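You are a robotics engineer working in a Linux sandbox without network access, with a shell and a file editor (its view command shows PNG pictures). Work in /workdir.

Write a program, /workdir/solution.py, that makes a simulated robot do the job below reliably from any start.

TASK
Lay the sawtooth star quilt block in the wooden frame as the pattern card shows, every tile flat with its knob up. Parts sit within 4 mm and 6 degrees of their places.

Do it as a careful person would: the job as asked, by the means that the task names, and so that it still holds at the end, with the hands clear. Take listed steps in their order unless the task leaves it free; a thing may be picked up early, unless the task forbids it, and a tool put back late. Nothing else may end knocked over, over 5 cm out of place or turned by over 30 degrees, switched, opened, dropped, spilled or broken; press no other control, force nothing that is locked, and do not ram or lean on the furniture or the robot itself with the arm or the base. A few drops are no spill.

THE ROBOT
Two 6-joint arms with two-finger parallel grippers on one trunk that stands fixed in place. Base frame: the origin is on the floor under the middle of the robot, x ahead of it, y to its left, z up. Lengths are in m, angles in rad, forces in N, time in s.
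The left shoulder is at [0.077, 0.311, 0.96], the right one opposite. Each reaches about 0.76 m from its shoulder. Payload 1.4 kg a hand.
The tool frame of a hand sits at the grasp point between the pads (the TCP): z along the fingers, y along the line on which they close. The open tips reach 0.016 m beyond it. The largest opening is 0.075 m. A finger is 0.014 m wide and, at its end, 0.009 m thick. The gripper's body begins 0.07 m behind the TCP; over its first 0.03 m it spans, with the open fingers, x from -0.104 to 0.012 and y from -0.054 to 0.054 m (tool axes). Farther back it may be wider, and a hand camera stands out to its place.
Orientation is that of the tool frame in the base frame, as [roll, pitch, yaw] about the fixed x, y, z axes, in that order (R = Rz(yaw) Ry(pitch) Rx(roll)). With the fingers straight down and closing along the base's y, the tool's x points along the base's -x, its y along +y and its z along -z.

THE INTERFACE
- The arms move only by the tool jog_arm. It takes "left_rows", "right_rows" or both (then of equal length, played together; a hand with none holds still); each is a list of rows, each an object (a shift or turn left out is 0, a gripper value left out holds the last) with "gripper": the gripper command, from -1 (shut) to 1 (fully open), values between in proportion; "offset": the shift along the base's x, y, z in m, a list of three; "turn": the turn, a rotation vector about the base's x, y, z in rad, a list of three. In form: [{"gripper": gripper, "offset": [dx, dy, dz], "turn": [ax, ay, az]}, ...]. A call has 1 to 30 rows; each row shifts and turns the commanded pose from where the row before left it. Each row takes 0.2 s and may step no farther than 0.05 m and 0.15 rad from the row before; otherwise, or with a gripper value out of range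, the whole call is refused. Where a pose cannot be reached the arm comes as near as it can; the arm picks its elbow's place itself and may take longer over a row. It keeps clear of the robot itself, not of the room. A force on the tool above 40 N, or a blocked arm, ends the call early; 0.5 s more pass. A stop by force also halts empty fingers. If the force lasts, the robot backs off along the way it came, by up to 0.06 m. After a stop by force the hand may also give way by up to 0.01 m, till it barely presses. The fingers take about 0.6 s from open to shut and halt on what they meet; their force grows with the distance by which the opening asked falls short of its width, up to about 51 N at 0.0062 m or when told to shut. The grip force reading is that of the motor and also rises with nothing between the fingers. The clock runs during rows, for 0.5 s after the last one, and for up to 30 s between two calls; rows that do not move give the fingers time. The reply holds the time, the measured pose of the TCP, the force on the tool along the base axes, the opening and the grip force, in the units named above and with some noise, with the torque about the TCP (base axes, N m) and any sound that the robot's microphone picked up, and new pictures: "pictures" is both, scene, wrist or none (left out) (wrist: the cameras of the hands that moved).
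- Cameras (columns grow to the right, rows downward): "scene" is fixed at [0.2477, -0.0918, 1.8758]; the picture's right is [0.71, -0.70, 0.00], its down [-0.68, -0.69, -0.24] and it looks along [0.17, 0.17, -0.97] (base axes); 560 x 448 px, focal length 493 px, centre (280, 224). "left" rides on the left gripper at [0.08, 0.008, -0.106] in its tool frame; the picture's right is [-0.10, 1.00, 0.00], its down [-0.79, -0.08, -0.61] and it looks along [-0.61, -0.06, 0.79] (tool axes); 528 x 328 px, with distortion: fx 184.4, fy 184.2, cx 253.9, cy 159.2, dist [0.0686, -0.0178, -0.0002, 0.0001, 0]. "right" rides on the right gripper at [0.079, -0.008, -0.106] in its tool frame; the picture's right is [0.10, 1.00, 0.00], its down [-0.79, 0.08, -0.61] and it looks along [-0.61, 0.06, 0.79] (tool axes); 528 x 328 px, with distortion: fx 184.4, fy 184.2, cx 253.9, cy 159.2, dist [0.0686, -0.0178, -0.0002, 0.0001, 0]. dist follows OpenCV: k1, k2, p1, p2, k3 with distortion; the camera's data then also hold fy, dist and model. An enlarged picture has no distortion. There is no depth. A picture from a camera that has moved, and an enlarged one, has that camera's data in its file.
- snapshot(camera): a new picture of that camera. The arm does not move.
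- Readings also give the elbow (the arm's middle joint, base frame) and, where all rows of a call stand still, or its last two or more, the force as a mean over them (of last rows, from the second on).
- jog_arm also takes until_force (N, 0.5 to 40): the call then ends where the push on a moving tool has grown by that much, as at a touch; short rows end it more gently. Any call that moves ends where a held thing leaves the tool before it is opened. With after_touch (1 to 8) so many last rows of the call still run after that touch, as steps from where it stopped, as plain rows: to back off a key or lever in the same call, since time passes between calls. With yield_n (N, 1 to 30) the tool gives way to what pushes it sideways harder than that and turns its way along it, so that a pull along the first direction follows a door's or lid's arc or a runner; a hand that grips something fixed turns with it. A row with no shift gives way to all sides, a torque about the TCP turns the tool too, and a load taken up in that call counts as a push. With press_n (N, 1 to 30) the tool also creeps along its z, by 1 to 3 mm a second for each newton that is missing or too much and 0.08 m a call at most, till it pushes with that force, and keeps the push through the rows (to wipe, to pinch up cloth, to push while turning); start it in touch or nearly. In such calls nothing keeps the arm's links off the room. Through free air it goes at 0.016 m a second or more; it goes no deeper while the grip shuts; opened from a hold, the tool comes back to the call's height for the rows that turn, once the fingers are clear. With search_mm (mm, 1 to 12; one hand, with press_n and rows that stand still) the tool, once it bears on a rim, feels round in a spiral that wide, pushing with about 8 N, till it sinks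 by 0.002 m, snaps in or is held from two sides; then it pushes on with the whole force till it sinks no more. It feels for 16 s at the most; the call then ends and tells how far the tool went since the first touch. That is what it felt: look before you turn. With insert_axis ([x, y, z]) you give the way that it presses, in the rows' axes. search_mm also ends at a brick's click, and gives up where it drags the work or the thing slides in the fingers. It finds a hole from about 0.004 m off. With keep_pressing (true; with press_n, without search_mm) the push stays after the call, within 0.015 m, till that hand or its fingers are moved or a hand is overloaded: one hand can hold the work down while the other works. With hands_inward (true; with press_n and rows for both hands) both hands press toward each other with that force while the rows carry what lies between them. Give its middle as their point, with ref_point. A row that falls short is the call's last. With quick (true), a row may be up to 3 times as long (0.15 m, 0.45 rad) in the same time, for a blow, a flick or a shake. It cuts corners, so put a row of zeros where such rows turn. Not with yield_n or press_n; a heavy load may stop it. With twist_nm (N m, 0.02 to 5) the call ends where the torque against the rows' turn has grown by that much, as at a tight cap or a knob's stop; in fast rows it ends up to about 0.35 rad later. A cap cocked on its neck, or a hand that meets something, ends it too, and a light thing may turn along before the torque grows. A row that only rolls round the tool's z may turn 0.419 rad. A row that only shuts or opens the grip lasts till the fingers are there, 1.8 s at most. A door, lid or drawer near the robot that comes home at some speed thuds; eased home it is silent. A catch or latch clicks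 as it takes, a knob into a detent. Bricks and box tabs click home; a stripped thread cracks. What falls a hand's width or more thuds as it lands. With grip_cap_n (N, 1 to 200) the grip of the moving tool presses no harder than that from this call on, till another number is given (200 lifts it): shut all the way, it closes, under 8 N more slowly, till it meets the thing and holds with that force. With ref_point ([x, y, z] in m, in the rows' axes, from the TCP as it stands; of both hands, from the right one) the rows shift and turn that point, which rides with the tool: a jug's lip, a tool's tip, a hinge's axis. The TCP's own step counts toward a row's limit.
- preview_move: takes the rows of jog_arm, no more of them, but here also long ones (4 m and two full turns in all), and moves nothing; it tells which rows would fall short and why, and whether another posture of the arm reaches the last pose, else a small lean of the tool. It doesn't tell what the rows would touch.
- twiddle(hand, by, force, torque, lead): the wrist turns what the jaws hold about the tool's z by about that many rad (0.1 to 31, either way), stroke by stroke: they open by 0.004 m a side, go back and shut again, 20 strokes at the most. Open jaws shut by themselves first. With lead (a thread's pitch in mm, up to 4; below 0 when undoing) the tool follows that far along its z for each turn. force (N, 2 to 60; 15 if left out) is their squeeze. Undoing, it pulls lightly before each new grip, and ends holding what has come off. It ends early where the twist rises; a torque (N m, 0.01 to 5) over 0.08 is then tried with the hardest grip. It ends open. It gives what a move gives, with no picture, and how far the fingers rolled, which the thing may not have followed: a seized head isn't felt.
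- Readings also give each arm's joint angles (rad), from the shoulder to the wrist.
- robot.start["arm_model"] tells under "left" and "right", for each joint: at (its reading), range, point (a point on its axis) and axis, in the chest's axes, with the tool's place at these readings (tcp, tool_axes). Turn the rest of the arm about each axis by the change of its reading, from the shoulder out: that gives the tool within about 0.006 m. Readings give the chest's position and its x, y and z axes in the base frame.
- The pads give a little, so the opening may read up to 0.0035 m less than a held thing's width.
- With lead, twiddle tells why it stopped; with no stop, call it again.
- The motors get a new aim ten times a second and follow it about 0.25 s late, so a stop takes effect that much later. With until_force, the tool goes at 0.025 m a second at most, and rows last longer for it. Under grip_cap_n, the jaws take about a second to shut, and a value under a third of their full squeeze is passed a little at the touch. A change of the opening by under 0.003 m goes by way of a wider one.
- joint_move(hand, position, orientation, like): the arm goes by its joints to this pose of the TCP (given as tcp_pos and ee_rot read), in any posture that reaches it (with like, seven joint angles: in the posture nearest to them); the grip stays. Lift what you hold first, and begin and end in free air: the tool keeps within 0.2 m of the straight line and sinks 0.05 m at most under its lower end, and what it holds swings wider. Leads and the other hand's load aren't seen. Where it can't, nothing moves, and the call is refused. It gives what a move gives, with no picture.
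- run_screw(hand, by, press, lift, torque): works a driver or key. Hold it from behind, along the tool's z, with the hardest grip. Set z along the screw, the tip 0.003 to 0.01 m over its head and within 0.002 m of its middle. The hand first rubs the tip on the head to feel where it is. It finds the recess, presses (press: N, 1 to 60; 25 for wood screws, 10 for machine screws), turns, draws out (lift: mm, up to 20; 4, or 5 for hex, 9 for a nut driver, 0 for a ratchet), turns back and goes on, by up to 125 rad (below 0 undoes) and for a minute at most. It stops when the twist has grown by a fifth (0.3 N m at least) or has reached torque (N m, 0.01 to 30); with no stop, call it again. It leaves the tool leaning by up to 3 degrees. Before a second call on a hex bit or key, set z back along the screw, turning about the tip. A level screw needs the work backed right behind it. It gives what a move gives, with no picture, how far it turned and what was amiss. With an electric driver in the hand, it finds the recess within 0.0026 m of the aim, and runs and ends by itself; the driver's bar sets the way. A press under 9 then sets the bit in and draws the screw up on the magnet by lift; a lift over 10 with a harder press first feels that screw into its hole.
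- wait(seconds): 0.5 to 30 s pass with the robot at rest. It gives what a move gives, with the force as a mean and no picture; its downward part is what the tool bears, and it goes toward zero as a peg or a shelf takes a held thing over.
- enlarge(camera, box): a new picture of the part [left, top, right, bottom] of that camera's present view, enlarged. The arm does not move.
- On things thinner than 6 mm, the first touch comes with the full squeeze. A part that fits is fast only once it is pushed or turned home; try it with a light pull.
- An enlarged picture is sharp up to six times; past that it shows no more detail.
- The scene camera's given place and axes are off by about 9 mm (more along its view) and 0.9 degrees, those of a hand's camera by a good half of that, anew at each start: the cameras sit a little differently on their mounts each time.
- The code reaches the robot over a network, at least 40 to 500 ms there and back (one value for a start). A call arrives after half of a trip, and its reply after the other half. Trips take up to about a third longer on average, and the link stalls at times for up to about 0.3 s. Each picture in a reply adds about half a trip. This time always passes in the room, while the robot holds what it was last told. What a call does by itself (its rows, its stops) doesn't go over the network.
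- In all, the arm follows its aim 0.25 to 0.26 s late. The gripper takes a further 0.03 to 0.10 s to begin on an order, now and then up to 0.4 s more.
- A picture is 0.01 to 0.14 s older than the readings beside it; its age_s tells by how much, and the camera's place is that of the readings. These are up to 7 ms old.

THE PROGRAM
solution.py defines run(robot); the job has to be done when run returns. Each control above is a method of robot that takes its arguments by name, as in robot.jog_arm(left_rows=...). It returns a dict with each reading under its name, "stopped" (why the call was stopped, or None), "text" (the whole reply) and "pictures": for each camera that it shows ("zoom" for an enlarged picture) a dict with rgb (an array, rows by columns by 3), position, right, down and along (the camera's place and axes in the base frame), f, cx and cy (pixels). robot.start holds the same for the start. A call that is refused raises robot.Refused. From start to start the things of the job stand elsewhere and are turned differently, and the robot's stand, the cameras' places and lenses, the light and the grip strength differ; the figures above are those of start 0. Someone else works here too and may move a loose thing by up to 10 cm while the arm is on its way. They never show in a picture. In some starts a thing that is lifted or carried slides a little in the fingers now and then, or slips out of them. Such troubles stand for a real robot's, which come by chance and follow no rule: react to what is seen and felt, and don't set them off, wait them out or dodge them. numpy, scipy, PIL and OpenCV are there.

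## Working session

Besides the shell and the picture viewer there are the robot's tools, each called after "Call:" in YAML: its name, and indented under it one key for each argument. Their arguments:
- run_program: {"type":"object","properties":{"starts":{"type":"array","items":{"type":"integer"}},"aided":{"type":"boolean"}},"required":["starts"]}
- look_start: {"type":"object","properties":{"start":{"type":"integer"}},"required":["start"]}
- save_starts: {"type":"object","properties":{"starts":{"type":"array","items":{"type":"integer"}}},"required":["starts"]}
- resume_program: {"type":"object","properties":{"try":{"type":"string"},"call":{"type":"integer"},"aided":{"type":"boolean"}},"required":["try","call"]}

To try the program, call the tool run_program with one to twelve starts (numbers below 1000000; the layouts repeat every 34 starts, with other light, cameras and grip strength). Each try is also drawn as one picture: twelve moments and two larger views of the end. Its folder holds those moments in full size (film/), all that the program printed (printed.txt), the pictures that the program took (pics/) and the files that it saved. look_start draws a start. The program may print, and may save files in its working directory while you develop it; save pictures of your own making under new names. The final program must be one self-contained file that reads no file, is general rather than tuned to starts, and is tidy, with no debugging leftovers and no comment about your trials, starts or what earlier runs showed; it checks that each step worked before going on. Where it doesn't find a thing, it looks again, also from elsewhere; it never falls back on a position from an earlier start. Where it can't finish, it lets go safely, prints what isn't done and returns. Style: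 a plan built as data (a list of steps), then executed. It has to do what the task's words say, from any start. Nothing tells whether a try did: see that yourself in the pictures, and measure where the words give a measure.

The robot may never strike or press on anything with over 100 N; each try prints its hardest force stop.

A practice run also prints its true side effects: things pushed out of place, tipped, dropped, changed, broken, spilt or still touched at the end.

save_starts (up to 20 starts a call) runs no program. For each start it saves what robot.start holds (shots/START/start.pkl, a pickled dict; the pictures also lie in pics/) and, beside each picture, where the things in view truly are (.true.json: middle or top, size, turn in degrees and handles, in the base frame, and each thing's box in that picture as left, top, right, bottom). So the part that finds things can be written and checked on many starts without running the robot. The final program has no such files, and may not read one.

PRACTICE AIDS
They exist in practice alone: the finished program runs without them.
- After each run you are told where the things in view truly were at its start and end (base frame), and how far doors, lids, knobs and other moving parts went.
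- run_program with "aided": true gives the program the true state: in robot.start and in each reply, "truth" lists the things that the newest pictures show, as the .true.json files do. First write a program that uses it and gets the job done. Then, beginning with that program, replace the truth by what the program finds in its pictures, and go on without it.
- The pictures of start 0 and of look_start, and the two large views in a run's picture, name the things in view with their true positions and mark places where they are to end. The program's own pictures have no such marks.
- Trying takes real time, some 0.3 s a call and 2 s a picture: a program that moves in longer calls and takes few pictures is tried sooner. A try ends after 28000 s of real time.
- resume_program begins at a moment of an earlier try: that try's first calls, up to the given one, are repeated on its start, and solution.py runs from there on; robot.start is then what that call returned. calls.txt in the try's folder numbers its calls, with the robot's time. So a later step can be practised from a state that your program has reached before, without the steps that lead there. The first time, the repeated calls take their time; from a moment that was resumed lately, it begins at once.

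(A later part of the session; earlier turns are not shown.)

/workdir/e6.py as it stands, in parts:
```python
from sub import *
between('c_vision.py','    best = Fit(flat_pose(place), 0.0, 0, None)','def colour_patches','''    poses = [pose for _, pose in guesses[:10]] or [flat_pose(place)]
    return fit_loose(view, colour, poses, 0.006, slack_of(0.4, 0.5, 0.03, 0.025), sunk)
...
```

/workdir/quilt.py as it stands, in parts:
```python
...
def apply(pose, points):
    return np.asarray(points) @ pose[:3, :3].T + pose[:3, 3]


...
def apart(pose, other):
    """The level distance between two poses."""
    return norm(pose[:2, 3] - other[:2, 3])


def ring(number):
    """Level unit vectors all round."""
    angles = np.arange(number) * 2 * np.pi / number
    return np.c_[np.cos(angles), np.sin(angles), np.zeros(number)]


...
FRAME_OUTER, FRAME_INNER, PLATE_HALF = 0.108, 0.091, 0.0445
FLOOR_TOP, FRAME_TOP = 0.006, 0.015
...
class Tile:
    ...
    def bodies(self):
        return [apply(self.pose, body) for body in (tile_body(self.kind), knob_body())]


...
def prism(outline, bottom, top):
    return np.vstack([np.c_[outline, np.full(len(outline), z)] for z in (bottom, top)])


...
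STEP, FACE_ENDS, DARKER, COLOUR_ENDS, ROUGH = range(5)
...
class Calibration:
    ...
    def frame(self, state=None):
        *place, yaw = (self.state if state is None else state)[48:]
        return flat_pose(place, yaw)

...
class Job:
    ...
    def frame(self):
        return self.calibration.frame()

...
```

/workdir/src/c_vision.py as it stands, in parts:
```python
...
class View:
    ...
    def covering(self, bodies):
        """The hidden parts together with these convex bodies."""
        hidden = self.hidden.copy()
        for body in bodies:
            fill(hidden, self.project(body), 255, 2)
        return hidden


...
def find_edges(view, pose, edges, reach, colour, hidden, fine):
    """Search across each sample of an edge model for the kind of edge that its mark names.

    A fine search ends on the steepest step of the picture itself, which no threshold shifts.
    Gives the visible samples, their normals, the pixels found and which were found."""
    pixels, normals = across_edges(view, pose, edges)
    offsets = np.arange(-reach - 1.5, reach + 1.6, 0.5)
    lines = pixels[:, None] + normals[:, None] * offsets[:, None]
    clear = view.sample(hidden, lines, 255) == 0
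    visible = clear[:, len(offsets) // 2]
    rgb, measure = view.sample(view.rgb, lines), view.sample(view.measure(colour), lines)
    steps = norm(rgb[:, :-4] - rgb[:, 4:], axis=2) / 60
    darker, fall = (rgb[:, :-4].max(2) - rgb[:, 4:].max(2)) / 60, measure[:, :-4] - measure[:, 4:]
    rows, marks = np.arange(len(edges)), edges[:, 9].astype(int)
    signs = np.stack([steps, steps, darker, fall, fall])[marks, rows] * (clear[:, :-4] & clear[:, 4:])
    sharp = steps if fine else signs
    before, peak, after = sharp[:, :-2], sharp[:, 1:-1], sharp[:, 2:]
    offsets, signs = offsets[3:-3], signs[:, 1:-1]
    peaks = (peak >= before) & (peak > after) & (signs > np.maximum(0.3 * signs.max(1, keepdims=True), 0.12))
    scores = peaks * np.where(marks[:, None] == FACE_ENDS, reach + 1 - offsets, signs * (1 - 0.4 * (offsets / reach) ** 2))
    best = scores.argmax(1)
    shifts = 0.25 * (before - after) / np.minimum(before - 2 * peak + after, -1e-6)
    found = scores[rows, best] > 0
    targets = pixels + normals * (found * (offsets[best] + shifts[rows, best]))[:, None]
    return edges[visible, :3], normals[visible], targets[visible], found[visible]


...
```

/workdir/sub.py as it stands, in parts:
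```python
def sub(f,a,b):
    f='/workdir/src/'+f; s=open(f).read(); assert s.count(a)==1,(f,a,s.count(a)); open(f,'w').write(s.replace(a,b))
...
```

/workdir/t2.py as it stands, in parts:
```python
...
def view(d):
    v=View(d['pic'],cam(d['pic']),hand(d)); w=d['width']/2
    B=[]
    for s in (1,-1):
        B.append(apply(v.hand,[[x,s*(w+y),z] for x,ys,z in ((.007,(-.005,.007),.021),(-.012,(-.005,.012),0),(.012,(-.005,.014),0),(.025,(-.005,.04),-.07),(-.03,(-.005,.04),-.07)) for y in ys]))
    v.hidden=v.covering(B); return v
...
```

```bash
cd /workdir && cat src/e_routes.py
```

```text
# ---------------------------------------------------------------- choosing grasps and routes

HEADINGS = np.arange(24) * np.pi / 12
LEANS = np.radians([-20, -10, 0, 6, 12, 18, 24, 30, 35, 40, 44, 47])
HOVER = 0.03            # of a hand over its place at a tile
OPENING = 0.03          # of the fingers about a knob
PAD = make_pose(shift=(0, 0, 0.009))    # where the fingers hold a knob, in the tool frame
RELAY_COST = 2.5        # of setting a tile down on its way, to take it anew
FAR = 0.62              # from the nearer arm's root
EASY_GRASP, HARDEST_GRASP = 2.8, 5.5    # a tile that costs more to grasp is first drawn in, or swept aside

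# Shoves: the way of the shut fingertips from the foot of a tile's knob, outward, to the left and up.
# A draw is short, so that a tile which catches on something is not tipped over.
DRAW, SWEEP_LEFT, SWEEP_RIGHT = 0, 1, -1
SWEEPS = (SWEEP_LEFT, SWEEP_RIGHT)
STROKES = {DRAW: np.array([(0.011, 0, 0.02), (0.011, 0, 0.012), (-0.005, 0, 0.012)]),
           **{way: np.array([(0.007, -0.023, 0.005), (0.007, -0.009, 0.005), (-0.007, 0.026, 0.005)]) * (1, way, 1)
              for way in SWEEPS}}
# Their variants: to which side the hand is rolled, how it slants, a shift of the stroke, and a cost.
VARIANTS = {DRAW: [(side, 0, (-short, 0, 0), 500 * short) for short in (0, 0.004) for side in (1, -1)],
            **{way: [(way, 0.3, (0, 0, 0), -0.8), (way, 0.15, (0, 0, 0), -0.4), (way, 0, (0, 0, 0), 0),
                     (way, 0, (-0.003, 0, 0.004), 2)] for way in SWEEPS}}
DRAW_PRESS = 0.008      # so much lower the fingers aim while they rest on the knob
SHOVE_LEANS = np.radians([25, 35, 40, 45, 48, 51, 54, 56, 58, 60, 62, 64, 66])


def grasp_pose(heading, lean):
    """The hand's pose in a tile's axes: the pads on the knob, the tips just over the tile."""
    tips = (FINGER[0][0] - PAD[2, 3]) * np.cos(lean) + FINGER_NEAR * abs(np.sin(lean))
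    return hand_pose((0, 0, TILE_THICK + 0.0025 + tips), heading, lean) @ inv(PAD)


def run_up(hand):
    """The pose from which a hand slides in to this one: higher, and the farther back the more it leans."""
    return make_pose(shift=UP * HOVER - hand[:3, 2] * [0.02, 0.02, 0]) @ hand


def squeezed(grip):
    """A tile's pose in the tool frame once the pads have centred its knob and set it straight between them."""
    middle = make_pose(shift=UP * (TILE_THICK + KNOB_TOP) / 2)
    knob = grip @ middle
    return nudged(knob, np.r_[np.cross(knob[:3, 2], (0, -knob[1, 2], 0)), 0, -knob[1, 3], 0]) @ inv(middle)


def shoves(arm, pose, way):
    """The hand's poses in shoves of a tile, by the point of the stroke, the variant and the lean.

    The hand is rolled on its side, where it reaches farther."""
    x, y, _ = pose[:3, 3] - ROOTS[arm.side]
    return np.array([[[flat_pose(apply(pose, UP * TILE_THICK), np.arctan2(y, x) + side * slant)
                       @ hand_pose(point + shift, 0, lean) @ make_pose((0, 0, side * np.pi / 2), -UP * FINGER[0][0])
                       for lean in SHOVE_LEANS] for side, slant, shift, _ in VARIANTS[way]] for point in STROKES[way]])


GRASPS = np.array([[grasp_pose(heading, lean) for lean in LEANS] for heading in HEADINGS])
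FRONT = PALM[4:] * [1, 0.88, 1]      # the palm is narrower while the fingers are not wide open
BULK = np.vstack([CAMERA, *np.linspace(FRONT, np.roll(FRONT, 1, 0), 3, endpoint=False)])
TIPS = np.array([(x, sign * (OPENING / 2 + thick / 2), z) for z, far, thick in FINGER[:2]
                 for x in (far, FINGER_NEAR) for sign in (1, -1)])


@dataclass
class Room:
    """What a hand has to keep clear of."""
    frame: np.ndarray
    card: np.ndarray
    tiles: list         # their poses
    spoiled: list       # the arms and poses with which something has failed

    def clearance(self, points):
        """How far the points stay off the board, the frame, the tiles and the card."""
        x, y, z = np.moveaxis(apply(inv(self.frame), points), -1, 0)
        clear = np.minimum(z, np.maximum(np.maximum(abs(x), abs(y)) - FRAME_OUTER, z - FRAME_TOP))
        for pose in self.tiles:
            off = points - pose[:3, 3]
            clear = np.minimum(clear, np.maximum(norm(off[..., :2], axis=-1) - 0.025, off[..., 2] - KNOB_TOP))
        if self.card is not None:
            x, y, z = np.moveaxis(apply(inv(self.card), points), -1, 0)
            clear = np.minimum(clear, np.max([abs(y) - 1.4 * CARD_BLOCK, x - 0.8 * CARD_BLOCK, z], 0))
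        return clear

    def cost(self, arm, hands, fineness=4):
        """How awkward each of these poses is for an arm; infinite if it cannot take it."""
        joints = arm.calibration.joints(arm.side, hands)
        easy = np.clip(joints, LOWER + [0.3, 0.2, 0, 0.3, 0.3, 0.3], UPPER - 0.3)
        cost = 6 * ((joints - easy) ** 2).sum(-1) + joints[..., 4:] ** 2 @ [0.6, 0.06] + 3 * (1 + hands[..., 2, 2])
        cost += fineness * np.maximum(WELL_BENT - joints[..., ELBOW], 0) ** 2
        cost[((joints < LOWER) | (joints > UPPER)).any(-1)] = np.inf
        reached = np.isfinite(cost)
        hands = hands[reached]
        axes, places = np.swapaxes(hands[:, :3, :3], 1, 2), hands[:, None, :3, 3]
        clear = np.minimum(self.clearance(BULK @ axes + places).min(-1), off_stand(hands))
        crowding = np.where(clear > 0.002, 2 * np.maximum(1 - clear / 0.03, 0) ** 2, np.inf)
        for pose in self.tiles:
            off = TIPS @ axes + places - apply(pose, UP * KNOB_TOP)
            crowding += 2 * ((norm(off[..., :2], axis=-1) < KNOB_RADIUS + 0.006) & (off[..., 2] < 0.003)).any(-1)
        for other, pose in self.spoiled:
            if other is arm:
                crowding += 1.5 * np.exp(-norm((hands - pose) * [2, 2, 2, 25], axis=(1, 2)) ** 2)
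        cost[reached] += crowding
        return cost

    def slot_cost(self, arm, hands):
        """The same at a slot, where the hand has to be set finely, and has a poor view if it leans far."""
        return self.cost(arm, hands, 12) + 14 * np.maximum(hands[..., 2, 2] + np.cos(0.61), 0) / np.sin(0.61)

    def grasp_cost(self, arms, pose):
        return min(self.cost(arm, pose @ GRASPS).min() for arm in arms)

    def shove_cost(self, arm, pose, way):
        """The same for the shoves of a tile, with a cost for each other tile that they would push."""
        hands = shoves(arm, pose, way)
        start, end = hands[[0, -1]][..., :3, 3]
        pushed = sum(norm(end + 0.3 * (end - start) - other[:3, 3], axis=-1) < 0.04 for other in self.tiles)
        return self.cost(arm, hands).max(0) + 1.5 * pushed + np.array([[extra] for *_, extra in VARIANTS[way]])

    def shove_costs(self, arms, pose, way):
        """The least cost of such a shove by each arm."""
        return {arm: self.shove_cost(arm, pose, way).min() for arm in arms}

    def sweep_side(self, arms, pose):
        """To which side a tile has the shortest way to a place where it can be grasped."""
        def remoteness(shift):
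            moved = make_pose(shift=(0, shift, 0)) @ pose
            return min(self.grasp_cost(arms, moved), 100 * reach_to(moved[:3, 3])) + 8 * abs(shift)

        return SWEEP_LEFT if min(np.arange(-0.275, 0.3, 0.05), key=remoteness) > 0 else SWEEP_RIGHT


class Routes:
    """The least costs of getting a tile into a slot.

    It goes in from the first of the spots, the frame's plate; the others serve on the way there,
    and for a tile that is not due yet."""

    def __init__(self, arms, room, slot, spots, due, plate_free):
        self.room, self.due = room, due
        self.goals = room.frame @ np.array(slot.turns())
        self.rests = np.array([[flat_pose(place, yaw) for yaw in HEADINGS] for place, _ in spots])
        self.inserting = {arm: room.slot_cost(arm, self.goals[:, None, None] @ GRASPS).min(0) for arm in arms}
        turned = (np.arange(len(HEADINGS))[:, None] + np.arange(len(HEADINGS))) % len(HEADINGS)
        # Costs by spot, the tile's yaw, the grasp's heading and its lean.
        at_spots = {arm: room.cost(arm, self.rests[:, :1, None] @ GRASPS)[:, turned] for arm in arms}
        relays = RELAY_COST + np.array([[extra] for _, extra in spots])

        def lying(onward):
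            """By spot and yaw, the cost from there on."""
            return np.minimum(relays + np.min([(at_spots[arm] + onward[arm]).min((2, 3)) for arm in arms], 0), 100)

        def carrying():
            """By arm and grasp, the cost of setting the tile down and from there on."""
            return {arm: (at_spots[arm] + self.lying[..., None, None]).min((0, 1)) for arm in arms}

        self.lying, straight_in = np.full(self.rests.shape[:2], 100.0), lying(self.inserting)[0]
        for _ in range(3):
            self.lying = lying(carrying())
            self.lying[0] = np.minimum(self.lying[0], straight_in)
        if not due:
            self.lying[0] = 1000
            self.lying[0] = lying(carrying())[0] if plate_free else 1000
        self.carrying = carrying()

    def onward(self, arm, from_plate):
        """The cost of the rest of the way, by the grasp with which an arm takes the tile."""
        return np.minimum(self.carrying[arm], self.inserting[arm] if from_plate and self.due else np.inf)

    def destination(self, arm, exact):
        """Where the arm best puts the tile that it holds, and whether that is the slot."""
        inserting = self.room.slot_cost(arm, self.goals @ inv(arm.grip)) + (0 if exact and self.due else np.inf)
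        resting = self.room.cost(arm, self.rests @ inv(arm.grip)) + self.lying
        costs = np.r_[inserting, resting.ravel()]
        if not np.isfinite(costs.min()):
            raise Trouble("there is nowhere to put the tile")
        best = costs.argmin()
        return [*self.goals, *self.rests.reshape(-1, 4, 4)][best], best < len(self.goals)
```

```bash
cd /workdir && sed -n 1,360p src/f_job.py
```

```text
# ---------------------------------------------------------------- the job

CARRY_HEIGHT = 0.052        # over the board
LINE_UP_HEIGHT = 0.005      # of a tile over the frame's rim
MOVES_PER_SLOT, MOVES_TO_GATHER = 18, 50
DODGES = 0.0007 * np.array([[0, 0, 0], [1, 1, 0], [-1, -1, 0], [1, -1, 0]])    # for a tile that does not go in
# Places to look at: in the base frame for the frame; from the frame for the card and the tiles.
FRAME_LOOKOUTS = [(0.42, -0.03), (0.45, -0.2), (0.45, 0.15), (0.55, 0.0), (0.3, 0.0)]
CARD_LOOKOUTS = [(0.3, 0), (0.3, 0.15), (0.3, -0.15), (0.2, 0), (0.4, 0), (0.25, 0.35), (0.25, -0.35)]
TILE_LOOKOUTS = [(-0.08, 0.3), (0.17, 0.32), (0.2, 0.0), (-0.12, 0.0), (-0.08, -0.3), (0.17, -0.32)]
MORE_LOOKOUTS = [(x, y) for y in (-0.5, -0.18, 0.18, 0.5) for x in (-0.15, 0.05, 0.27)]


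@contextmanager
def starting_afresh():
    """Report a trouble; the loop round this then goes on from whatever state things are in."""
    try:
        yield
    except Trouble as trouble:
        print(f"Trying again: {trouble}.")
        dbg("TROUBLE", trouble)  #D


class Job:
    def __init__(self, robot):
        self.link, self.calibration = Link(robot), Calibration()
        self.arms = [Arm(self.link, side, self.calibration) for side in ROOTS]
        self.slots = block_slots()
        self.tiles = []         # the loose tiles that are known
        self.ground = []        # places where tiles have lain, so the table is there
        self.card = None
        self.doubted = []       # the slots whose tiles may have been pushed
        self.spoiled = []       # the arms and poses with which something has failed
        self.working = None     # the arm that is out over the table
        import debug; debug.CLOCK[0] = lambda: self.link.readings["time_s"]  #D

    # ------------------------------------------------------------ getting about

    @property
    def frame(self):
        return self.calibration.frame()

    def laid(self):
        return [slot for slot in self.slots if slot.laid is not None]

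    def in_frame(self, pose):
        return abs(apply(inv(self.frame), pose[:3, 3])[:2]).max() < FRAME_OUTER

    def inside(self):
        """The loose tiles in the frame, the highest first."""
        return sorted((tile for tile in self.tiles if self.in_frame(tile.pose)), key=lambda tile: -tile.pose[2, 3])

    def on_plate(self, pose):
        return apart(pose, self.frame) < 0.03 and tilt_of(pose) < 0.13

    def room(self, without=None):
        return self.room_with([tile for tile in self.tiles if tile is not without], self.spoiled)

    def room_with(self, tiles, spoiled=()):
        """The room as it would be with just these loose tiles."""
        poses = [tile.pose for tile in tiles] + [self.frame @ slot.laid for slot in self.laid()]
        return Room(self.frame, self.card, poses, spoiled)

    def go(self, arm, hand, width=None):
        """Travel to a pose, once the other arm is out of the way."""
        if self.working not in (arm, None):
            self.park(self.working)
        self.working = arm
        arm.travel(hand, self.frame[2, 3] + CARRY_HEIGHT, width)

    def park(self, arm):
        rest = forward(arm.side, [0.7 * OUTWARD[arm.side], 0.1, 1.75, 1.29, 0, 0])
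        arm.travel(rest, self.frame[2, 3] + 2 * CARRY_HEIGHT)
        self.working = None if self.working is arm else self.working

    def look_over(self, place, standoff, arms=None, swing=0.0):
        """Point the camera of the better placed arm at a place, turned by swing from straight on."""
        back = make_pose(shift=(0, 0, -standoff))
        hands = np.array([hand_pose(place, heading, lean) @ back for heading in HEADINGS
                          for lean in np.radians([0, 10, 20, 30, 40, 50])])
        options = []
        for arm in arms or self.arms:
            rolls = self.calibration.joints(arm.side, hands)[:, 5]
            costs = self.room().cost(arm, hands) + (rolls - swing) ** 2 + 0.3 * (arm is not self.working)
            options.append((costs.min(), arm, hands[costs.argmin()]))
        cost, arm, hand = min(options, key=lambda option: option[0])
        if not np.isfinite(cost):
            return self.look_over(place, standoff + 0.06, arms, swing) if standoff < 0.5 else None
        self.go(arm, hand, None if arm.tile else WIDEST)
        return arm

    # ------------------------------------------------------------ finding things

    def knobs(self, frame, but=None):
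        return [apply(frame @ slot.laid, knob_body()) for slot in self.laid() if slot is not but]

    def sight_frame(self, arm, view, error, search=False):
        """The frame's pose as this picture shows it, or None. The calibration and the view learn from it."""
        guess = spot_frame(view, self.frame[2, 3]) if search else self.frame
        loose = self.tiles + ([Tile(arm.tile.colour, view.hand @ arm.grip)] if arm.tile else [])
        bodies = [body for tile in loose if self.in_frame(tile.pose) for body in tile.bodies()]
        fit = fit_frame(view, guess, error, bodies + self.knobs(guess))
        spread = np.sqrt(np.diag(inv(fit.information)))
        dbg("frame", fit.support, fit.samples, 1000 * difference(fit.pose, self.frame), "sd", 1000 * spread)  #D
        if fit.support < 0.6 or fit.samples < 100 or tilt_of(fit.pose) > 0.15 or spread[3:].max() > 0.004:
            return None
        quarters = round((yaw_of(self.frame) - yaw_of(fit.pose)) / (np.pi / 2))
        fit.pose = fit.pose @ flat_pose((0, 0, 0), quarters * np.pi / 2)
        self.calibration.learn(arm.side, arm.joints, view, fit)
        change = arm.hand @ inv(view.hand)
        view.hand, view.camera = arm.hand, change @ view.camera
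        return change @ fit.pose

    def sight_over_frame(self, arm):
        """A picture from close over the frame, and the frame's pose in it."""
        expected = inv(arm.hand) @ self.frame
        view = arm.look((0.008, 0, 0.026), 320)
        frame = self.sight_frame(arm, view, 0.007)
        if frame is None:
            view = arm.look()
            frame = self.sight_frame(arm, view, 0.025)
        if frame is None:
            self.find_frame([arm])
        if frame is None or apart(frame, arm.hand @ expected) > 0.015:
            raise Trouble("the frame is not where it was")
        return view, frame

    def find_frame(self, arms=None):
        """Look for the frame where it was last seen, then all over the table."""
        for place in [self.frame[:2, 3], *FRAME_LOOKOUTS]:
            arm = self.look_over((*place, self.frame[2, 3]), 0.22, arms)
            if arm and self.sight_frame(arm, arm.look(), 0.02, search=True) is not None:
                return
        raise Trouble("the frame was not found")

    def calibrate(self, arm):
        """Learn where an arm's camera sits and how its readings err."""
        for place in FRAME_LOOKOUTS:
            if self.look_over((*place, self.frame[2, 3]), 0.22, [arm]) and arm.find_fingers():
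                break
        else:
            raise Trouble(f"the {arm.side} camera does not make out its fingers")
        if self.sight_frame(arm, arm.look(), 0.02, search=True) is None:
            self.find_frame([arm])
        for standoff, swing in ((0.12, 1.2), (0.12, -1.2), (0.1, 0)):
            self.look_over(self.frame[:3, 3], standoff, [arm], swing)
            view = arm.look_at(self.frame[:3, 3], 0.4)
            if self.sight_frame(arm, view, 0.02) is None:
                self.sight_frame(arm, arm.look(), 0.02, search=True)

    def read_card(self):
        for offset in CARD_LOOKOUTS:
            arm = self.look_over(self.frame[:3, 3] + (*offset, 0.08), 0.36)
            if not arm:
                continue
            wide = arm.look()
            for outline in many_coloured(wide)[:3]:
                ray = np.r_[(outline.mean(0) - wide.centre) / wide.f, 1]
                view = arm.look(apply(arm.mount, ray), 2.6 * np.ptp(outline, axis=0).max())
                for block in filter(None, (read_block(view, shape, self.slots) for shape in many_coloured(view))):
                    self.card, colours = block
                    for slot, colour in zip(self.slots, colours):
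                        slot.colour = colour
                    dbg("card", self.card[:3, 3], self.card[:3, 2], view.camera[:3, 3], [c[0] for c in colours])  #D
                    return
        raise Trouble("the pattern card could not be read")

    def missing(self, colour):
        """How many tiles of a colour are neither laid nor known to lie about."""
        wanted = sum(slot.colour == colour and slot.laid is None for slot in self.slots)
        return wanted - sum(tile.colour == colour for tile in self.tiles)

    def unknown_patches(self, view, colour):
        """Places with a patch of a colour that no known thing accounts for."""
        known = [tile.pose for tile in self.tiles if tile.colour == colour]
        known += [self.frame @ slot.laid for slot in self.laid() if slot.colour == colour]
        outline = OUTLINES[KIND_OF[colour]]
        bodies = [apply(pose, prism(outline * 1.35, -0.003, TILE_THICK + 0.003)) for pose in known]
        if colour == "yellow":
            bodies.append(apply(self.frame, prism(ring(12)[:, :2] * (PLATE_HALF + 0.003), FRAME_TOP, FRAME_TOP + 0.001)))
        places = colour_patches(view, colour, self.frame[2, 3] + 0.005, view.covering(bodies))
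        return [place for place in places
                if place[0] > 0.1 and reach_to(place) < 0.8 and apply(inv(self.card), place)[2] > -0.02]

    def sunk(self, pose):
        """Whether a loose tile may lie down between the frame's rim and its plate."""
        return self.in_frame(pose) and apart(pose, self.frame) > PLATE_HALF

    def note_tile(self, view, colour, place):
        """Add the tile that a picture shows near place to the known ones."""
        fit = spot_tile(view, colour, place - UP * 0.005, 0.03, self.sunk(flat_pose(place)))
        height = fit.pose[2, 3] - self.frame[2, 3]
        dbg("spot", colour, fit.support, fit.samples, fit.pose[:3, 3] * 1000, np.degrees(tilt_of(fit.pose)), np.degrees(yaw_of(fit.pose)))  #D
        if fit.support < 0.45 or fit.samples < 45 or not -0.035 < height < 0.05 or tilt_of(fit.pose) > 0.9:
            return
        if any(slot.colour == colour and apart(self.frame @ slot.laid, fit.pose) < 0.012 for slot in self.laid()):
            return
        self.tiles = [tile for tile in self.tiles if tile.colour != colour or apart(tile.pose, fit.pose) > 0.02]
        self.tiles.append(Tile(colour, fit.pose))
        self.ground.append(fit.pose[:2, 3])

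    def scan(self, arm):
        """Look closely at whatever the arm's camera shows that may be an unknown tile."""
        wide, tried = arm.look(), []
        while True:
            places = [(colour, place) for colour in KIND_OF if self.missing(colour) > 0
                      for place in self.unknown_patches(wide, colour)
                      if norm(wide.local(place)) < 0.55 and all(norm(place - other) > 0.015 for other in tried)]
            if not places:
                return
            place = min((place for _, place in places), key=lambda place: norm(wide.local(place)))
            view = arm.look_at(place, 0.26)
            tried.append(place)
            for colour, other in places:
                if other is place or view.sees(view.project(other + ring(6) * 0.035)[None]).all():
                    tried.append(other)
                    self.note_tile(view, colour, other)

    def survey(self, lookouts=TILE_LOOKOUTS):
        """Look over the table till all tiles are known."""
        for offset in lookouts:
            if all(self.missing(colour) <= 0 for colour in KIND_OF):
                return
            arm = self.look_over(self.frame[:3, 3] + (*offset, 0), 0.22)
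            if arm:
                self.scan(arm)
        dbg("missing", [self.missing(colour) for colour in KIND_OF])  #D

    def search_near(self, place):
        """Find a tile again that is no longer where it was. On the sunflower, a yellow one makes no patch."""
        self.survey([place[:2] - self.frame[:2, 3]])
        arm = self.missing("yellow") > 0 and self.look_over(self.frame[:3, 3], 0.12)
        if arm:
            plate = apply(self.frame, UP * (FRAME_TOP + 0.005))
            self.note_tile(arm.look_at(plate, 0.2), "yellow", plate)
        self.survey()

    def sight_tile(self, arm, tile, error):
        """Measure a loose tile anew; one that is gone is searched for.

        On the plate, whose height the same picture tells, the measure is exact."""
        view, frame = None, None
        if self.on_plate(tile.pose):
            view, frame = self.sight_over_frame(arm)
        view = view or arm.look_at(apply(tile.pose, UP * TILE_THICK), 0.17)
        view.hidden = view.covering([body for other in self.tiles if other is not tile and apart(other.pose, tile.pose) < 0.1
                                     for body in other.bodies()])
        sunk = self.sunk(tile.pose)
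        fit = fit_loose(view, tile.colour, [tile.pose], min(error, 0.008), slack_of(0.15, 0.2, 0.01, 0.01), sunk)
        if fit.support < 0.64:
            other = spot_tile(view, tile.colour, tile.pose[:3, 3], 0.03 + error, sunk)
            fit = other if other.support > fit.support + 0.05 and tilt_of(other.pose) < 0.9 else fit
        dbg("tile", tile.colour, fit.support, fit.samples, 1000 * difference(fit.pose, tile.pose))  #D
        if frame is not None and self.on_plate(fit.pose):
            seat = inv(frame) @ fit.pose
            fit = fit_flat(view, tile.colour, frame @ flat_pose((*seat[:2, 3], FRAME_TOP), yaw_of(seat)), 0.003)
            dbg("plate", fit.support, fit.samples, 1000 * difference(inv(frame) @ fit.pose, seat))  #D
        if fit.support < 0.4 or fit.samples < 35:
            self.tiles.remove(tile)
            self.search_near(tile.pose[:3, 3])
            raise Trouble(f"a {tile.colour} tile is not where it was")
        tile.pose = min(Slot(tile.kind, fit.pose).turns(), key=lambda pose: norm(pose - tile.pose))

    # ------------------------------------------------------------ taking and setting down

    def free_spots(self, tile):
        """Places to set a tile down, the plate first, each with a cost.

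        That is least close to the frame and out of the way to the tiles that lie far out."""
        frame, radius = self.frame, norm(OUTLINES[tile.kind], axis=1).max()
        ground = cv2.convexHull(np.float32([*self.ground, *square_outline(FRAME_OUTER, frame[:3, 3])]))
        taken = [underside(other.kind, other.pose) for other in self.tiles]
        taken.append(apply(frame, np.c_[square_outline(FRAME_OUTER), np.zeros(4)]))
        taken = [np.float32(outline[:, :2]) for outline in taken]
        far = [other.pose[:3, 3] for other in self.tiles if other is not tile and reach_to(other.pose[:3, 3]) > FAR]
        spots = [(apply(frame, UP * FRAME_TOP), 0.0)]
        for x, y in product(np.arange(-0.21, 0.22, 0.03), np.arange(-0.39, 0.4, 0.03)):
            place = frame[:3, 3] + (x, y, 0)
            if (cv2.pointPolygonTest(ground, place[:2], False) > 0
                    and all(cv2.pointPolygonTest(outline, place[:2], True) < -radius - 0.01 for outline in taken)):
                outlying = abs(x - 0.02) + radius > 0.155 or abs(y) + radius > 0.32
                spots.append((place, 4 * outlying + 2 * any(norm(place - other) < 0.2 for other in far)))
        return spots

    def routes(self, tile, slot):
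        """The routes of a tile into this slot or, if it is not due there, later into its own next one."""
        own = [other for other in self.slots if other.colour == tile.colour]
        inside = self.inside()
        due = slot in own and inside in ([], [tile])
        slot = slot if slot in own else min(own, key=lambda other: other.laid is not None)
        room = self.room(tile if tile in inside else None)
        return Routes(self.arms, room, slot, self.free_spots(tile), due, plate_free=not inside)

    def way_cost(self, arm, tile, routes, hands):
        """The cost of a tile's whole way if an arm takes it in each of these poses."""
        return self.room(tile).cost(arm, hands) + routes.onward(arm, self.on_plate(tile.pose))

    def hover(self, arm, tile, poses_at, costs_at, width):
        """Bring the hand over the cheapest of the poses that it may take at a tile. Gives that pose's index."""
        for attempt in range(4):
            hands = poses_at(tile.pose)
            costs = costs_at(tile.pose) + min(attempt, 1) * norm(hands[..., :3, :3] - arm.hand[:3, :3], axis=(-1, -2))
            if not np.isfinite(costs.min()):
                raise Trouble(f"the {arm.side} arm cannot get at the {tile.colour} tile")
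            choice = np.unravel_index(costs.argmin(), costs.shape)
            off = difference(run_up(hands[choice]), arm.hand)
            if attempt and norm(off[:3]) < 0.3 and norm(off[3:5]) < 0.014:
                dbg("grasp", arm.side, costs.min(), np.degrees(np.pi - tilt_of(inv(tile.pose) @ hands[choice])), arm.joints_for(hands[choice]))  #D
                return choice
            self.go(arm, run_up(hands[choice]), width)
            self.sight_tile(arm, tile, 0.015)
        self.spoiled.append((arm, hands[choice]))
        raise Trouble(f"the {arm.side} hand does not come over the {tile.colour} tile")

    def straddle(self, arm, tile, grasp):
        """Bring the open fingers about a tile's knob; grasp is their pose in the tile's axes.

        The hand is trimmed into place; on a stretched arm it slides in anew till it is near enough."""
        stretched = arm.joints_for(tile.pose @ grasp)[ELBOW] < STRETCHED
        across, along, _ = grasp[:3, 1]
        axes = (tile.pose @ flat_pose((0, 0, 0), np.arctan2(-across, along)))[:3, :3].T
        tolerances = [0.06, 0.1, 0.1, 0.003, 0.006, 0.0028] if stretched else [0.025, 0.08, 0.08, 0.002, 0.004, 0.0016]
        weights = block_diag(axes, axes) / np.array(tolerances)[:, None]
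        allowance = UP * (-0.001 if stretched else 0.003)
        arm.slide(make_pose(shift=allowance) @ tile.pose @ grasp)
        for rounds_left in (3, 2, 1, 0):
            self.sight_tile(arm, tile, 0.005)
            error = difference(tile.pose @ grasp @ PAD, arm.hand @ PAD)
            dbg("pick error", stretched, norm(weights @ error), 1000 * axes @ error[:3], 1000 * axes @ error[3:])  #D
            if norm(error[3:]) > 0.025:
                raise Trouble(f"the {tile.colour} tile has moved")
            if norm(weights @ error) < 1.4 or not rounds_left:
                return
            if stretched:
                allowance = allowance + 0.5 * np.clip(error[3:], -0.005, 0.005)
                arm.slide(run_up(tile.pose @ grasp))
                arm.slide(make_pose(shift=allowance) @ tile.pose @ grasp)
            else:
                arm.trim(PAD, tile.pose @ grasp @ PAD, weights, 3)

    def pick(self, arm, tile, routes):
        """Take a tile by its knob. Tells whether its pose in the fingers is known exactly."""
        choice = self.hover(arm, tile, lambda pose: pose @ GRASPS,
                            lambda pose: self.way_cost(arm, tile, routes, pose @ GRASPS), OPENING)
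        self.straddle(arm, tile, GRASPS[choice])
        grip = squeezed(inv(arm.hand) @ tile.pose)
        dbg("unsqueezed", 1000 * difference(inv(arm.hand) @ tile.pose, grip))  #D
        arm.set_width(0.0)
        if not arm.gripping:
            dbg("width", arm.width)  #D
            self.spoiled.append((arm, arm.hand))
            self.back_off(arm)
            raise Trouble(f"the fingers missed the knob of a {tile.colour} tile")
        self.tiles.remove(tile)
        arm.tile, arm.grip = tile, grip
        exact = self.on_plate(tile.pose)
        if exact:
            fit = arm.sight_held(arm.look(apply(grip, UP * TILE_THICK), 230))
            exact = fit.support > 0.4 and fit.samples > 35
            arm.grip = fit.pose if exact else grip
```

```bash
cd /workdir && sed -n 361,720p src/f_job.py; cat src/g_dev.py; cat build.py
```

```text
        arm.slide(raised(arm.hand, HOVER))
        arm.check_grip()
        return exact

    def back_off(self, arm):
        """Open the fingers and lift them off the knob."""
        arm.set_width(OPENING)
        arm.tile = arm.grip = None
        arm.slide(raised(arm.hand, HOVER + 0.005))

    def set_down(self, arm, pose):
        """Put the held tile on the plate or on a free spot."""
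        tile = arm.tile
        self.go(arm, raised(pose, 0.025) @ inv(arm.grip))
        arm.check_grip()
        if self.on_plate(pose):
            seat = inv(self.frame) @ pose
            pose = self.sight_over_frame(arm)[1] @ seat
        arm.slide(raised(pose, 0.003) @ inv(arm.grip))
        tolerances = np.array([0.1, 0.1, 0.2, 0.008, 0.008, 0.002])
        arm.trim(arm.grip, raised(pose, 0.0015), np.diag(1 / tolerances), 2, free=False)
        arm.check_grip()
        held = arm.hand @ arm.grip
        dbg("set down", 1000 * difference(held, pose))  #D
        tile.pose = flat_pose((*held[:2, 3], pose[2, 3]), yaw_of(held))
        self.tiles.append(tile)
        self.back_off(arm)
        self.sight_tile(arm, tile, 0.008)

    def let_go(self, slot=None):
        """Put down a tile that is still held after a trouble; one that has left the fingers is searched for."""
        for arm in self.arms:
            if arm.tile and arm.gripping:
                arm.tile.pose = arm.hand @ arm.grip
                self.set_down(arm, self.routes(arm.tile, slot).destination(arm, False)[0])
            elif arm.tile:
                place = (arm.hand @ arm.grip)[:3, 3]
                self.back_off(arm)
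                self.search_near(place)

    def shove(self, tile, way):
        """Push a tile by its knob. Tells whether an arm could."""
        costs = self.room(tile).shove_costs(self.arms, tile.pose, way)
        arm = min(costs, key=costs.get)
        dbg("shove", tile.colour, 1000 * tile.pose[:3, 3], {}, way, arm.side, costs[arm])  #D
        if not np.isfinite(costs[arm]):
            return False
        variant, lean = self.hover(arm, tile, lambda pose: shoves(arm, pose, way)[0],
                                   lambda pose: self.room(tile).shove_cost(arm, pose, way), 0.0)
        before = tile.pose
        start, touch, end = shoves(arm, before, way)[:, variant, lean]
        press = DRAW_PRESS if way == DRAW else 0.0
        for hand in start, raised(touch, -press), raised(end, -press):
            arm.slide(hand)
            dbg("stroke off", 1000 * (inv(flat_pose((0, 0, 0), arm.joints[0]))[:3, :3] @ difference(arm.hand @ make_pose(shift=(0, 0, 0.016)), hand @ make_pose(shift=(0, 0, 0.016)))[3:]), arm.joints[2])  #D
        arm.slide(raised(arm.hand, HOVER))
        tile.pose = nudged(before, difference(end, touch) * [0, 0, 0, 0.7, 0.7, 0])
        self.sight_tile(arm, tile, 0.015)
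        dbg("SHOVED r", way, 1000 * norm((before[:3, 3] - ROOTS[arm.side])[:2]), 1000 * norm((tile.pose[:3, 3] - ROOTS[arm.side])[:2]), 1000 * difference(tile.pose, before))  #D
        stayed = apart(tile.pose, before) < 0.0045
        tile.caught = stayed and (way == DRAW or tile.caught)
        if stayed and way != DRAW:
            self.spoiled.append((arm, touch))
        return True

    def best_shove(self, tile):
        """The shove that a tile needs before it can be grasped well, whatever else lies about; or None."""
        room = self.room_with([])
        cost = room.grasp_cost(self.arms, tile.pose)
        if (cost > EASY_GRASP and not tile.caught and reach_to(tile.pose[:3, 3]) > FAR
                and np.isfinite(min(room.shove_costs(self.arms, tile.pose, DRAW).values()))):
            return DRAW
        return room.sweep_side(self.arms, tile.pose) if cost > HARDEST_GRASP else None

    def in_the_way(self, tile, way):
        """The loose tiles that hinder a grasp or a shove of this one, the worst first."""
        def cost(*tiles):
            room = self.room_with(tiles)
            if way is None:
                return room.grasp_cost(self.arms, tile.pose)
            return min(room.shove_costs(self.arms, tile.pose, way).values())

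        near = [other for other in self.tiles if other is not tile and apart(other.pose, tile.pose) < 0.25]
        if cost(*near) < min(cost() + 1.4, HARDEST_GRASP) or cost(*near) < EASY_GRASP + 1:
            return []
        free, costs = cost(), {other: cost(other) for other in near}
        return sorted((other for other in near if costs[other] > free + 0.5), key=costs.get, reverse=True)

    # ------------------------------------------------------------ laying a tile in the frame

    def gaps(self, kind, pose):
        """The gaps that a tile at this pose in the frame leaves to what is about it."""
        outline = underside(kind, pose)[:, :2]
        others = [underside(slot.kind, slot.laid)[:, :2] for slot in self.laid() if apart(slot.laid, pose) < 0.075]
        to_rim = FRAME_INNER - (outline @ ring(4)[:, :2].T).max(0)
        return np.r_[to_rim, [gap(outline, other) for other in [square_outline(PLATE_HALF), *others]]]

    def roomiest(self, kind, pose):
        """The pose near this one that leaves the widest gaps."""
        def tightness(shift):
            gaps = self.gaps(kind, make_pose(shift=(*shift / 1000, 0)) @ pose)
            return np.log(np.exp(-gaps / 0.0005).sum()) + 0.15 * shift @ shift

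        shift = minimize(tightness, np.zeros(2), method="Powell", options={"xtol": 0.02, "ftol": 0.001}).x
        return make_pose(shift=(*shift / 1000, 0)) @ pose

    def line_up(self, arm, entry, dodge):
        """Bring the held tile to where the shoulder's arc leads it through entry, a pose in the frame's axes.

        Gives its height over entry."""
        kind = arm.tile.kind
        for _ in range(9):
            view, frame = self.sight_over_frame(arm)
            arm.check_grip(view)
            frame = frame @ make_pose(shift=dodge)
            goal, held = frame @ entry, arm.hand @ arm.grip
            arc = arm.jacobian(arm.grip)[:, SHOULDER]
            arc /= arc[5]
            height = held[2, 3] - goal[2, 3]
            arriving = nudged(held, -arc * height)
            off, ready = difference(goal, arriving), nudged(goal, arc * LINE_UP_HEIGHT)
            room = self.gaps(kind, inv(frame) @ arriving).min()
            lowest = underside(kind, inv(frame) @ held)[:, 2].min() - FRAME_TOP
            dbg("insert", "h", 1000 * height, 1000 * lowest, "off", 1000 * off, "room", 1000 * room)  #D
            if (height < 0.008 and norm(off[:2]) < 0.045 and norm(off[3:5]) < 0.0015
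                    and room > self.gaps(kind, entry).min() - 0.00055):
                return height
            if lowest < 0.0015:
                arm.heave(LINE_UP_HEIGHT - lowest)
            elif norm(off[3:5]) > 0.02 or norm(off[:3]) > 0.15:
                self.go(arm, raised(ready, 0.02) @ inv(arm.grip))
            elif height > 0.016 or norm(off[:2]) > 0.045 or abs(off[2]) > 0.06:
                arm.slide(raised(ready, 0.003) @ inv(arm.grip))
                continue
            along_arc = np.eye(3) - np.outer(arc[3:] - UP, UP)
            weights = block_diag(np.diag([1 / 0.022, 1 / 0.022, 1 / 0.011]), along_arc / [[0.0004], [0.0004], [0.002]])
            arm.trim(arm.grip, ready, weights)
        raise Trouble(f"the {arm.tile.colour} tile cannot be lined up")

    def sink(self, arm, height):
        """Lower the held tile, which is this high over the rim, into the frame. Gives the frame's pose once it is in."""
        for depth in (0.005, 0.008):
            arm.heave(-height - depth)
            frame = self.sight_over_frame(arm)[1]
            arm.check_grip()
            heights = underside(arm.tile.kind, inv(frame) @ arm.hand @ arm.grip)[:, 2] - FRAME_TOP
            dbg("sunk", 1000 * heights)  #D
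            if heights.max() < -0.0012:
                return frame
            height = heights.mean()
        arm.heave(LINE_UP_HEIGHT - height)
        return None

    def insert(self, arm, slot, goal):
        """Lay the held tile in its slot; goal is its pose there, in the frame's axes."""
        entry = raised(self.roomiest(slot.kind, goal), FRAME_TOP - FLOOR_TOP)
        dbg("entry", 1000 * difference(entry, goal)[3:5], 1000 * self.gaps(slot.kind, entry).min())  #D
        self.go(arm, self.frame @ raised(entry, 0.024) @ inv(arm.grip))
        for dodge in DODGES:
            frame = self.sink(arm, self.line_up(arm, entry, dodge))
            if frame is not None:
                break
            self.doubt(slot)
        else:
            self.spoiled.append((arm, arm.hand))
            raise Trouble(f"the {slot.colour} tile does not go in")
        snug = make_pose(shift=slot.snug + UP * 0.003) @ (goal if slot.snug.any() else self.roomiest(slot.kind, goal))
        tolerances = np.array([0.05, 0.05, 0.03, 0.0008, 0.0008, 0.002])
        arm.trim(arm.grip, frame @ snug, np.diag(1 / tolerances), 2, free=False)
        dbg("release", 1000 * difference(inv(frame) @ arm.hand @ arm.grip, goal))  #D
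        slot.laid = make_pose(shift=slot.snug / 2) @ goal
        self.doubted.insert(0, slot)
        self.back_off(arm)
        if self.lies_right(slot, *self.sight_over_frame(arm)):
            self.doubted.remove(slot)

    # ------------------------------------------------------------ checking laid tiles

    def doubt(self, slot):
        """Note that the tiles about a slot have to be looked at again."""
        self.doubted += [other for other in self.laid()
                         if apart(other.pose, slot.pose) < 0.07 and other not in self.doubted]

    def lies_right(self, slot, view, frame):
        """Whether a picture shows a slot's tile flat in its place; if so, its pose is noted."""
        hidden = view.covering(self.knobs(frame, slot))
        fit = fit_tile(view, slot.colour, frame @ slot.laid, 0.004, slack_of(0.1, 0.1, 0.004, 0.004), hidden, True)
        pose = inv(frame) @ fit.pose
        dbg("judge", slot.colour, fit.support, fit.samples, 1000 * slot.error(pose))  #D
        if fit.support < 0.45 or fit.samples < 40 or tilt_of(pose) > 0.08 or pose[2, 3] > FLOOR_TOP + 0.0045:
            return False
        flat = flat_pose((*pose[:2, 3], FLOOR_TOP), yaw_of(pose))
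        fit = fit_flat(view, slot.colour, frame @ flat, 0.002, hidden, True)
        error = slot.error(inv(frame) @ fit.pose)
        dbg("laid", fit.support, 1000 * error[2:5])  #D
        if fit.support < 0.4 or abs(error[2]) > 0.08 or norm(error[3:5]) > 0.0034:
            return False
        slot.laid = inv(frame) @ fit.pose
        return True

    def inspect(self):
        """Look at the doubted tiles, if need be from several sides; one that lies wrong counts as loose again."""
        sights = []
        while self.doubted:
            slot = self.doubted[0]
            right = any(self.lies_right(slot, *sight) for sight in sights[-2:])
            for standoff, swing in ((0.07, 0), (0.055, 0.8), (0.055, -0.8)):
                arm = not right and self.look_over(apply(self.frame, slot.pose[:3, 3]), standoff, swing=swing)
                if arm:
                    sights.append(self.sight_over_frame(arm))
                    right = self.lies_right(slot, *sights[-1])
            self.doubted.remove(slot)
            if not right:
                self.tiles.append(Tile(slot.colour, self.frame @ slot.laid))
                slot.laid = None
                self.doubt(slot)
                raise Trouble(f"a {slot.colour} tile does not lie right")

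    # ------------------------------------------------------------ the steps of the plan

    def next_tiles(self, colour):
        """The tiles to choose from for a slot of this colour; what lies loose in the frame goes first."""
        inside = sorted(self.inside(), key=lambda tile: tile.colour == colour and self.on_plate(tile.pose))
        if not inside and not any(tile.colour == colour for tile in self.tiles):
            self.survey(TILE_LOOKOUTS + MORE_LOOKOUTS)
        tiles = inside[:1] or [tile for tile in self.tiles if tile.colour == colour]
        if not tiles:
            raise Trouble(f"no {colour} tile was found")
        return tiles

    def best_arm(self, tile, routes):
        """The least cost of a tile's whole way, and the arm that then takes it first."""
        return min(((self.way_cost(arm, tile, routes, tile.pose @ GRASPS).min() + 0.3 * (arm is not self.working), arm)
                    for arm in self.arms), key=lambda option: option[0])

    def move(self, tile, slot, depth=2):
        """Take a tile one stage on: within reach, out of the way, onto the plate, or from there into the slot.

        What lies in its way is moved first, to this depth. Tells whether a hand could get at any."""
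        way = None if self.in_frame(tile.pose) else self.best_shove(tile)
        if depth and any(self.move(other, slot, depth - 1) for other in self.in_the_way(tile, way)):
            return True
        if way is not None and self.shove(tile, way):
            return True
        routes = self.routes(tile, slot)
        cost, arm = self.best_arm(tile, routes)
        dbg("choose", slot and slot.colour, slot and slot.pose[:2, 3] * 1000, cost, arm.side, tile.colour, tile.pose[:3, 3] * 1000)  #D
        if not np.isfinite(cost):
            return not self.in_frame(tile.pose) and any(self.shove(tile, side) for side in SWEEPS)
        pose, direct = routes.destination(arm, self.pick(arm, tile, routes))
        pose = self.frame @ inv(routes.room.frame) @ pose if direct or self.on_plate(pose) else pose
        dbg("destination", direct, pose[:3, 3] * 1000, arm.joints_for(pose @ inv(arm.grip)))  #D
        if direct:
            self.insert(arm, slot, inv(self.frame) @ pose)
        else:
            self.set_down(arm, pose)
        return True

    def advance(self, tiles, slot=None):
        """Move the handiest of these tiles; failing that, look at each anew. Tells whether a hand could get at any."""
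        if len(tiles) > 1:
            routes = self.routes(tiles[0], slot)
            tiles = sorted(tiles, key=lambda tile: (self.best_arm(tile, routes)[0], reach_to(tile.pose[:3, 3])))
        if any(self.move(tile, slot) for tile in tiles):
            return True
        for tile in tiles:
            arm = self.look_over(tile.pose[:3, 3], 0.08)
            if arm:
                self.sight_tile(arm, tile, 0.015)
            if self.move(tile, slot):
                return True
        return False

    def gather(self):
        """Bring in the tiles that lie far out, before knobs in the frame stand in the hand's way."""
        for _ in range(MOVES_TO_GATHER):
            with starting_afresh():
                self.let_go()
                full = Room(self.frame, self.card, [self.frame @ slot.pose for slot in self.slots], [])
                remote = [tile for tile in self.tiles if self.best_shove(tile) is not None
                          or full.grasp_cost(self.arms, tile.pose) > EASY_GRASP + 1]
                if not self.advance(self.inside()[:1] or remote):
                    return

    def lay(self, last):
        """Work till all slots up to this one are filled."""
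        while True:
            slots = [slot for slot in self.slots[:self.slots.index(last) + 1]
                     if (slot.laid is None or slot in self.doubted) and slot.moves < MOVES_PER_SLOT]
            if not slots:
                return
            if self.link.readings["time_s"] > TIME_LIMIT: return  #D
            slots[0].moves += 1
            with starting_afresh():
                self.let_go(slots[0])
                empty = [slot for slot in slots + self.slots if slot.laid is None]
                if not empty or self.doubted and not any(self.sunk(tile.pose) for tile in self.tiles):
                    self.inspect()
                elif not self.advance(self.next_tiles(empty[0].colour), empty[0]):
                    slots[0].moves += MOVES_PER_SLOT // 2
                    raise Trouble(f"no hand can get at a tile for a {empty[0].colour} place")

    def check_block(self):
        """Look over all laid tiles once more, and mend what is wrong."""
        self.doubted = self.laid()
        self.lay(self.slots[:LIMIT][-1])


def carry_out(step, *arguments):
    """Do a step of the plan, in up to three attempts. Tells whether it worked."""
    for _ in range(3):
        try:
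            step(*arguments)
            return True
        except Trouble as trouble:
            print(f"Trouble: {trouble}.")
            dbg("TROUBLE", trouble)  #D
        finally:  #D
            save()  #D
    return False


def run(robot):
    job = Job(robot)
    parking = [(job.park, arm) for arm in job.arms]
    plan = [*parking,
            *((job.calibrate, arm) for arm in job.arms),
            (job.read_card,),
            (job.survey,),
            (job.gather,),
            *((job.lay, slot) for slot in job.slots[:LIMIT]),
            (job.check_block,)]
    for step in plan:
        if not carry_out(*step):
            break
    for step in [(job.let_go,), *parking]:
        carry_out(*step)
    unsure = [f"{slot.colour or ''} {slot.kind}".strip() for slot in job.slots
              if slot.laid is None or slot in job.doubted]
    print(f"Not laid: {', '.join(unsure)}." if unsure else "The block is laid.")
LIMIT = 16  #D
TIME_LIMIT = 2600  #D
import glob,re,sys
s=''.join(open(f).read() for f in sorted(glob.glob('/workdir/src/[a-z]_*.py'))).rstrip('\n')+'\n'
open('/workdir/quilt.py','w').write(s)
t=''.join(l for l in s.splitlines(True) if not l.rstrip().endswith('#D')).replace('[:LIMIT]','')
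t=re.sub(r'\n{4,}','\n\n\n',t).rstrip('\n')+'\n'
open('/workdir/final.py','w').write(t)
compile(t,'final.py','exec')
assert not re.search(r'dbg|record\(|LIMIT\b(?<!PULSE_LIMIT)|debug',t)
```

```bash
cd /workdir && cp -r src src_ctx9 && python3 - <<'E'
from sub import *
sub('c_vision.py','''    scores = peaks * np.where(marks[:, None] == FACE_ENDS, reach + 1 - offsets, signs * (1 - 0.4 * (offsets / reach) ** 2))
''','''    strengths = signs * (1 - 0.4 * (offsets / reach) ** 2)
    scores = peaks * np.where(marks[:, None] == FACE_ENDS, reach + 1 - offsets, strengths)
''')
sub('f_job.py','''            bodies.append(apply(self.frame, prism(ring(12)[:, :2] * (PLATE_HALF + 0.003), FRAME_TOP, FRAME_TOP + 0.001)))
''','''            sunflower = prism(ring(12)[:, :2] * (PLATE_HALF + 0.003), FRAME_TOP, FRAME_TOP + 0.001)
            bodies.append(apply(self.frame, sunflower))
''')
sub('f_job.py','''        view.hidden = view.covering([body for other in self.tiles if other is not tile and apart(other.pose, tile.pose) < 0.1
                                     for body in other.bodies()])
''','''        near = [other for other in self.tiles if other is not tile and apart(other.pose, tile.pose) < 0.1]
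        view.hidden = view.covering([body for other in near for body in other.bodies()])
''')
sub('f_job.py','''"""Lower the held tile, which is this high over the rim, into the frame. Gives the frame's pose once it is in."""''','''"""Lower the held tile, this high over the rim, into the frame. Gives the frame's pose once it is in."""''')
E
python3 build.py && awk 'length>120' final.py | wc -l && cp quilt.py solution.py
```

```text
0
```

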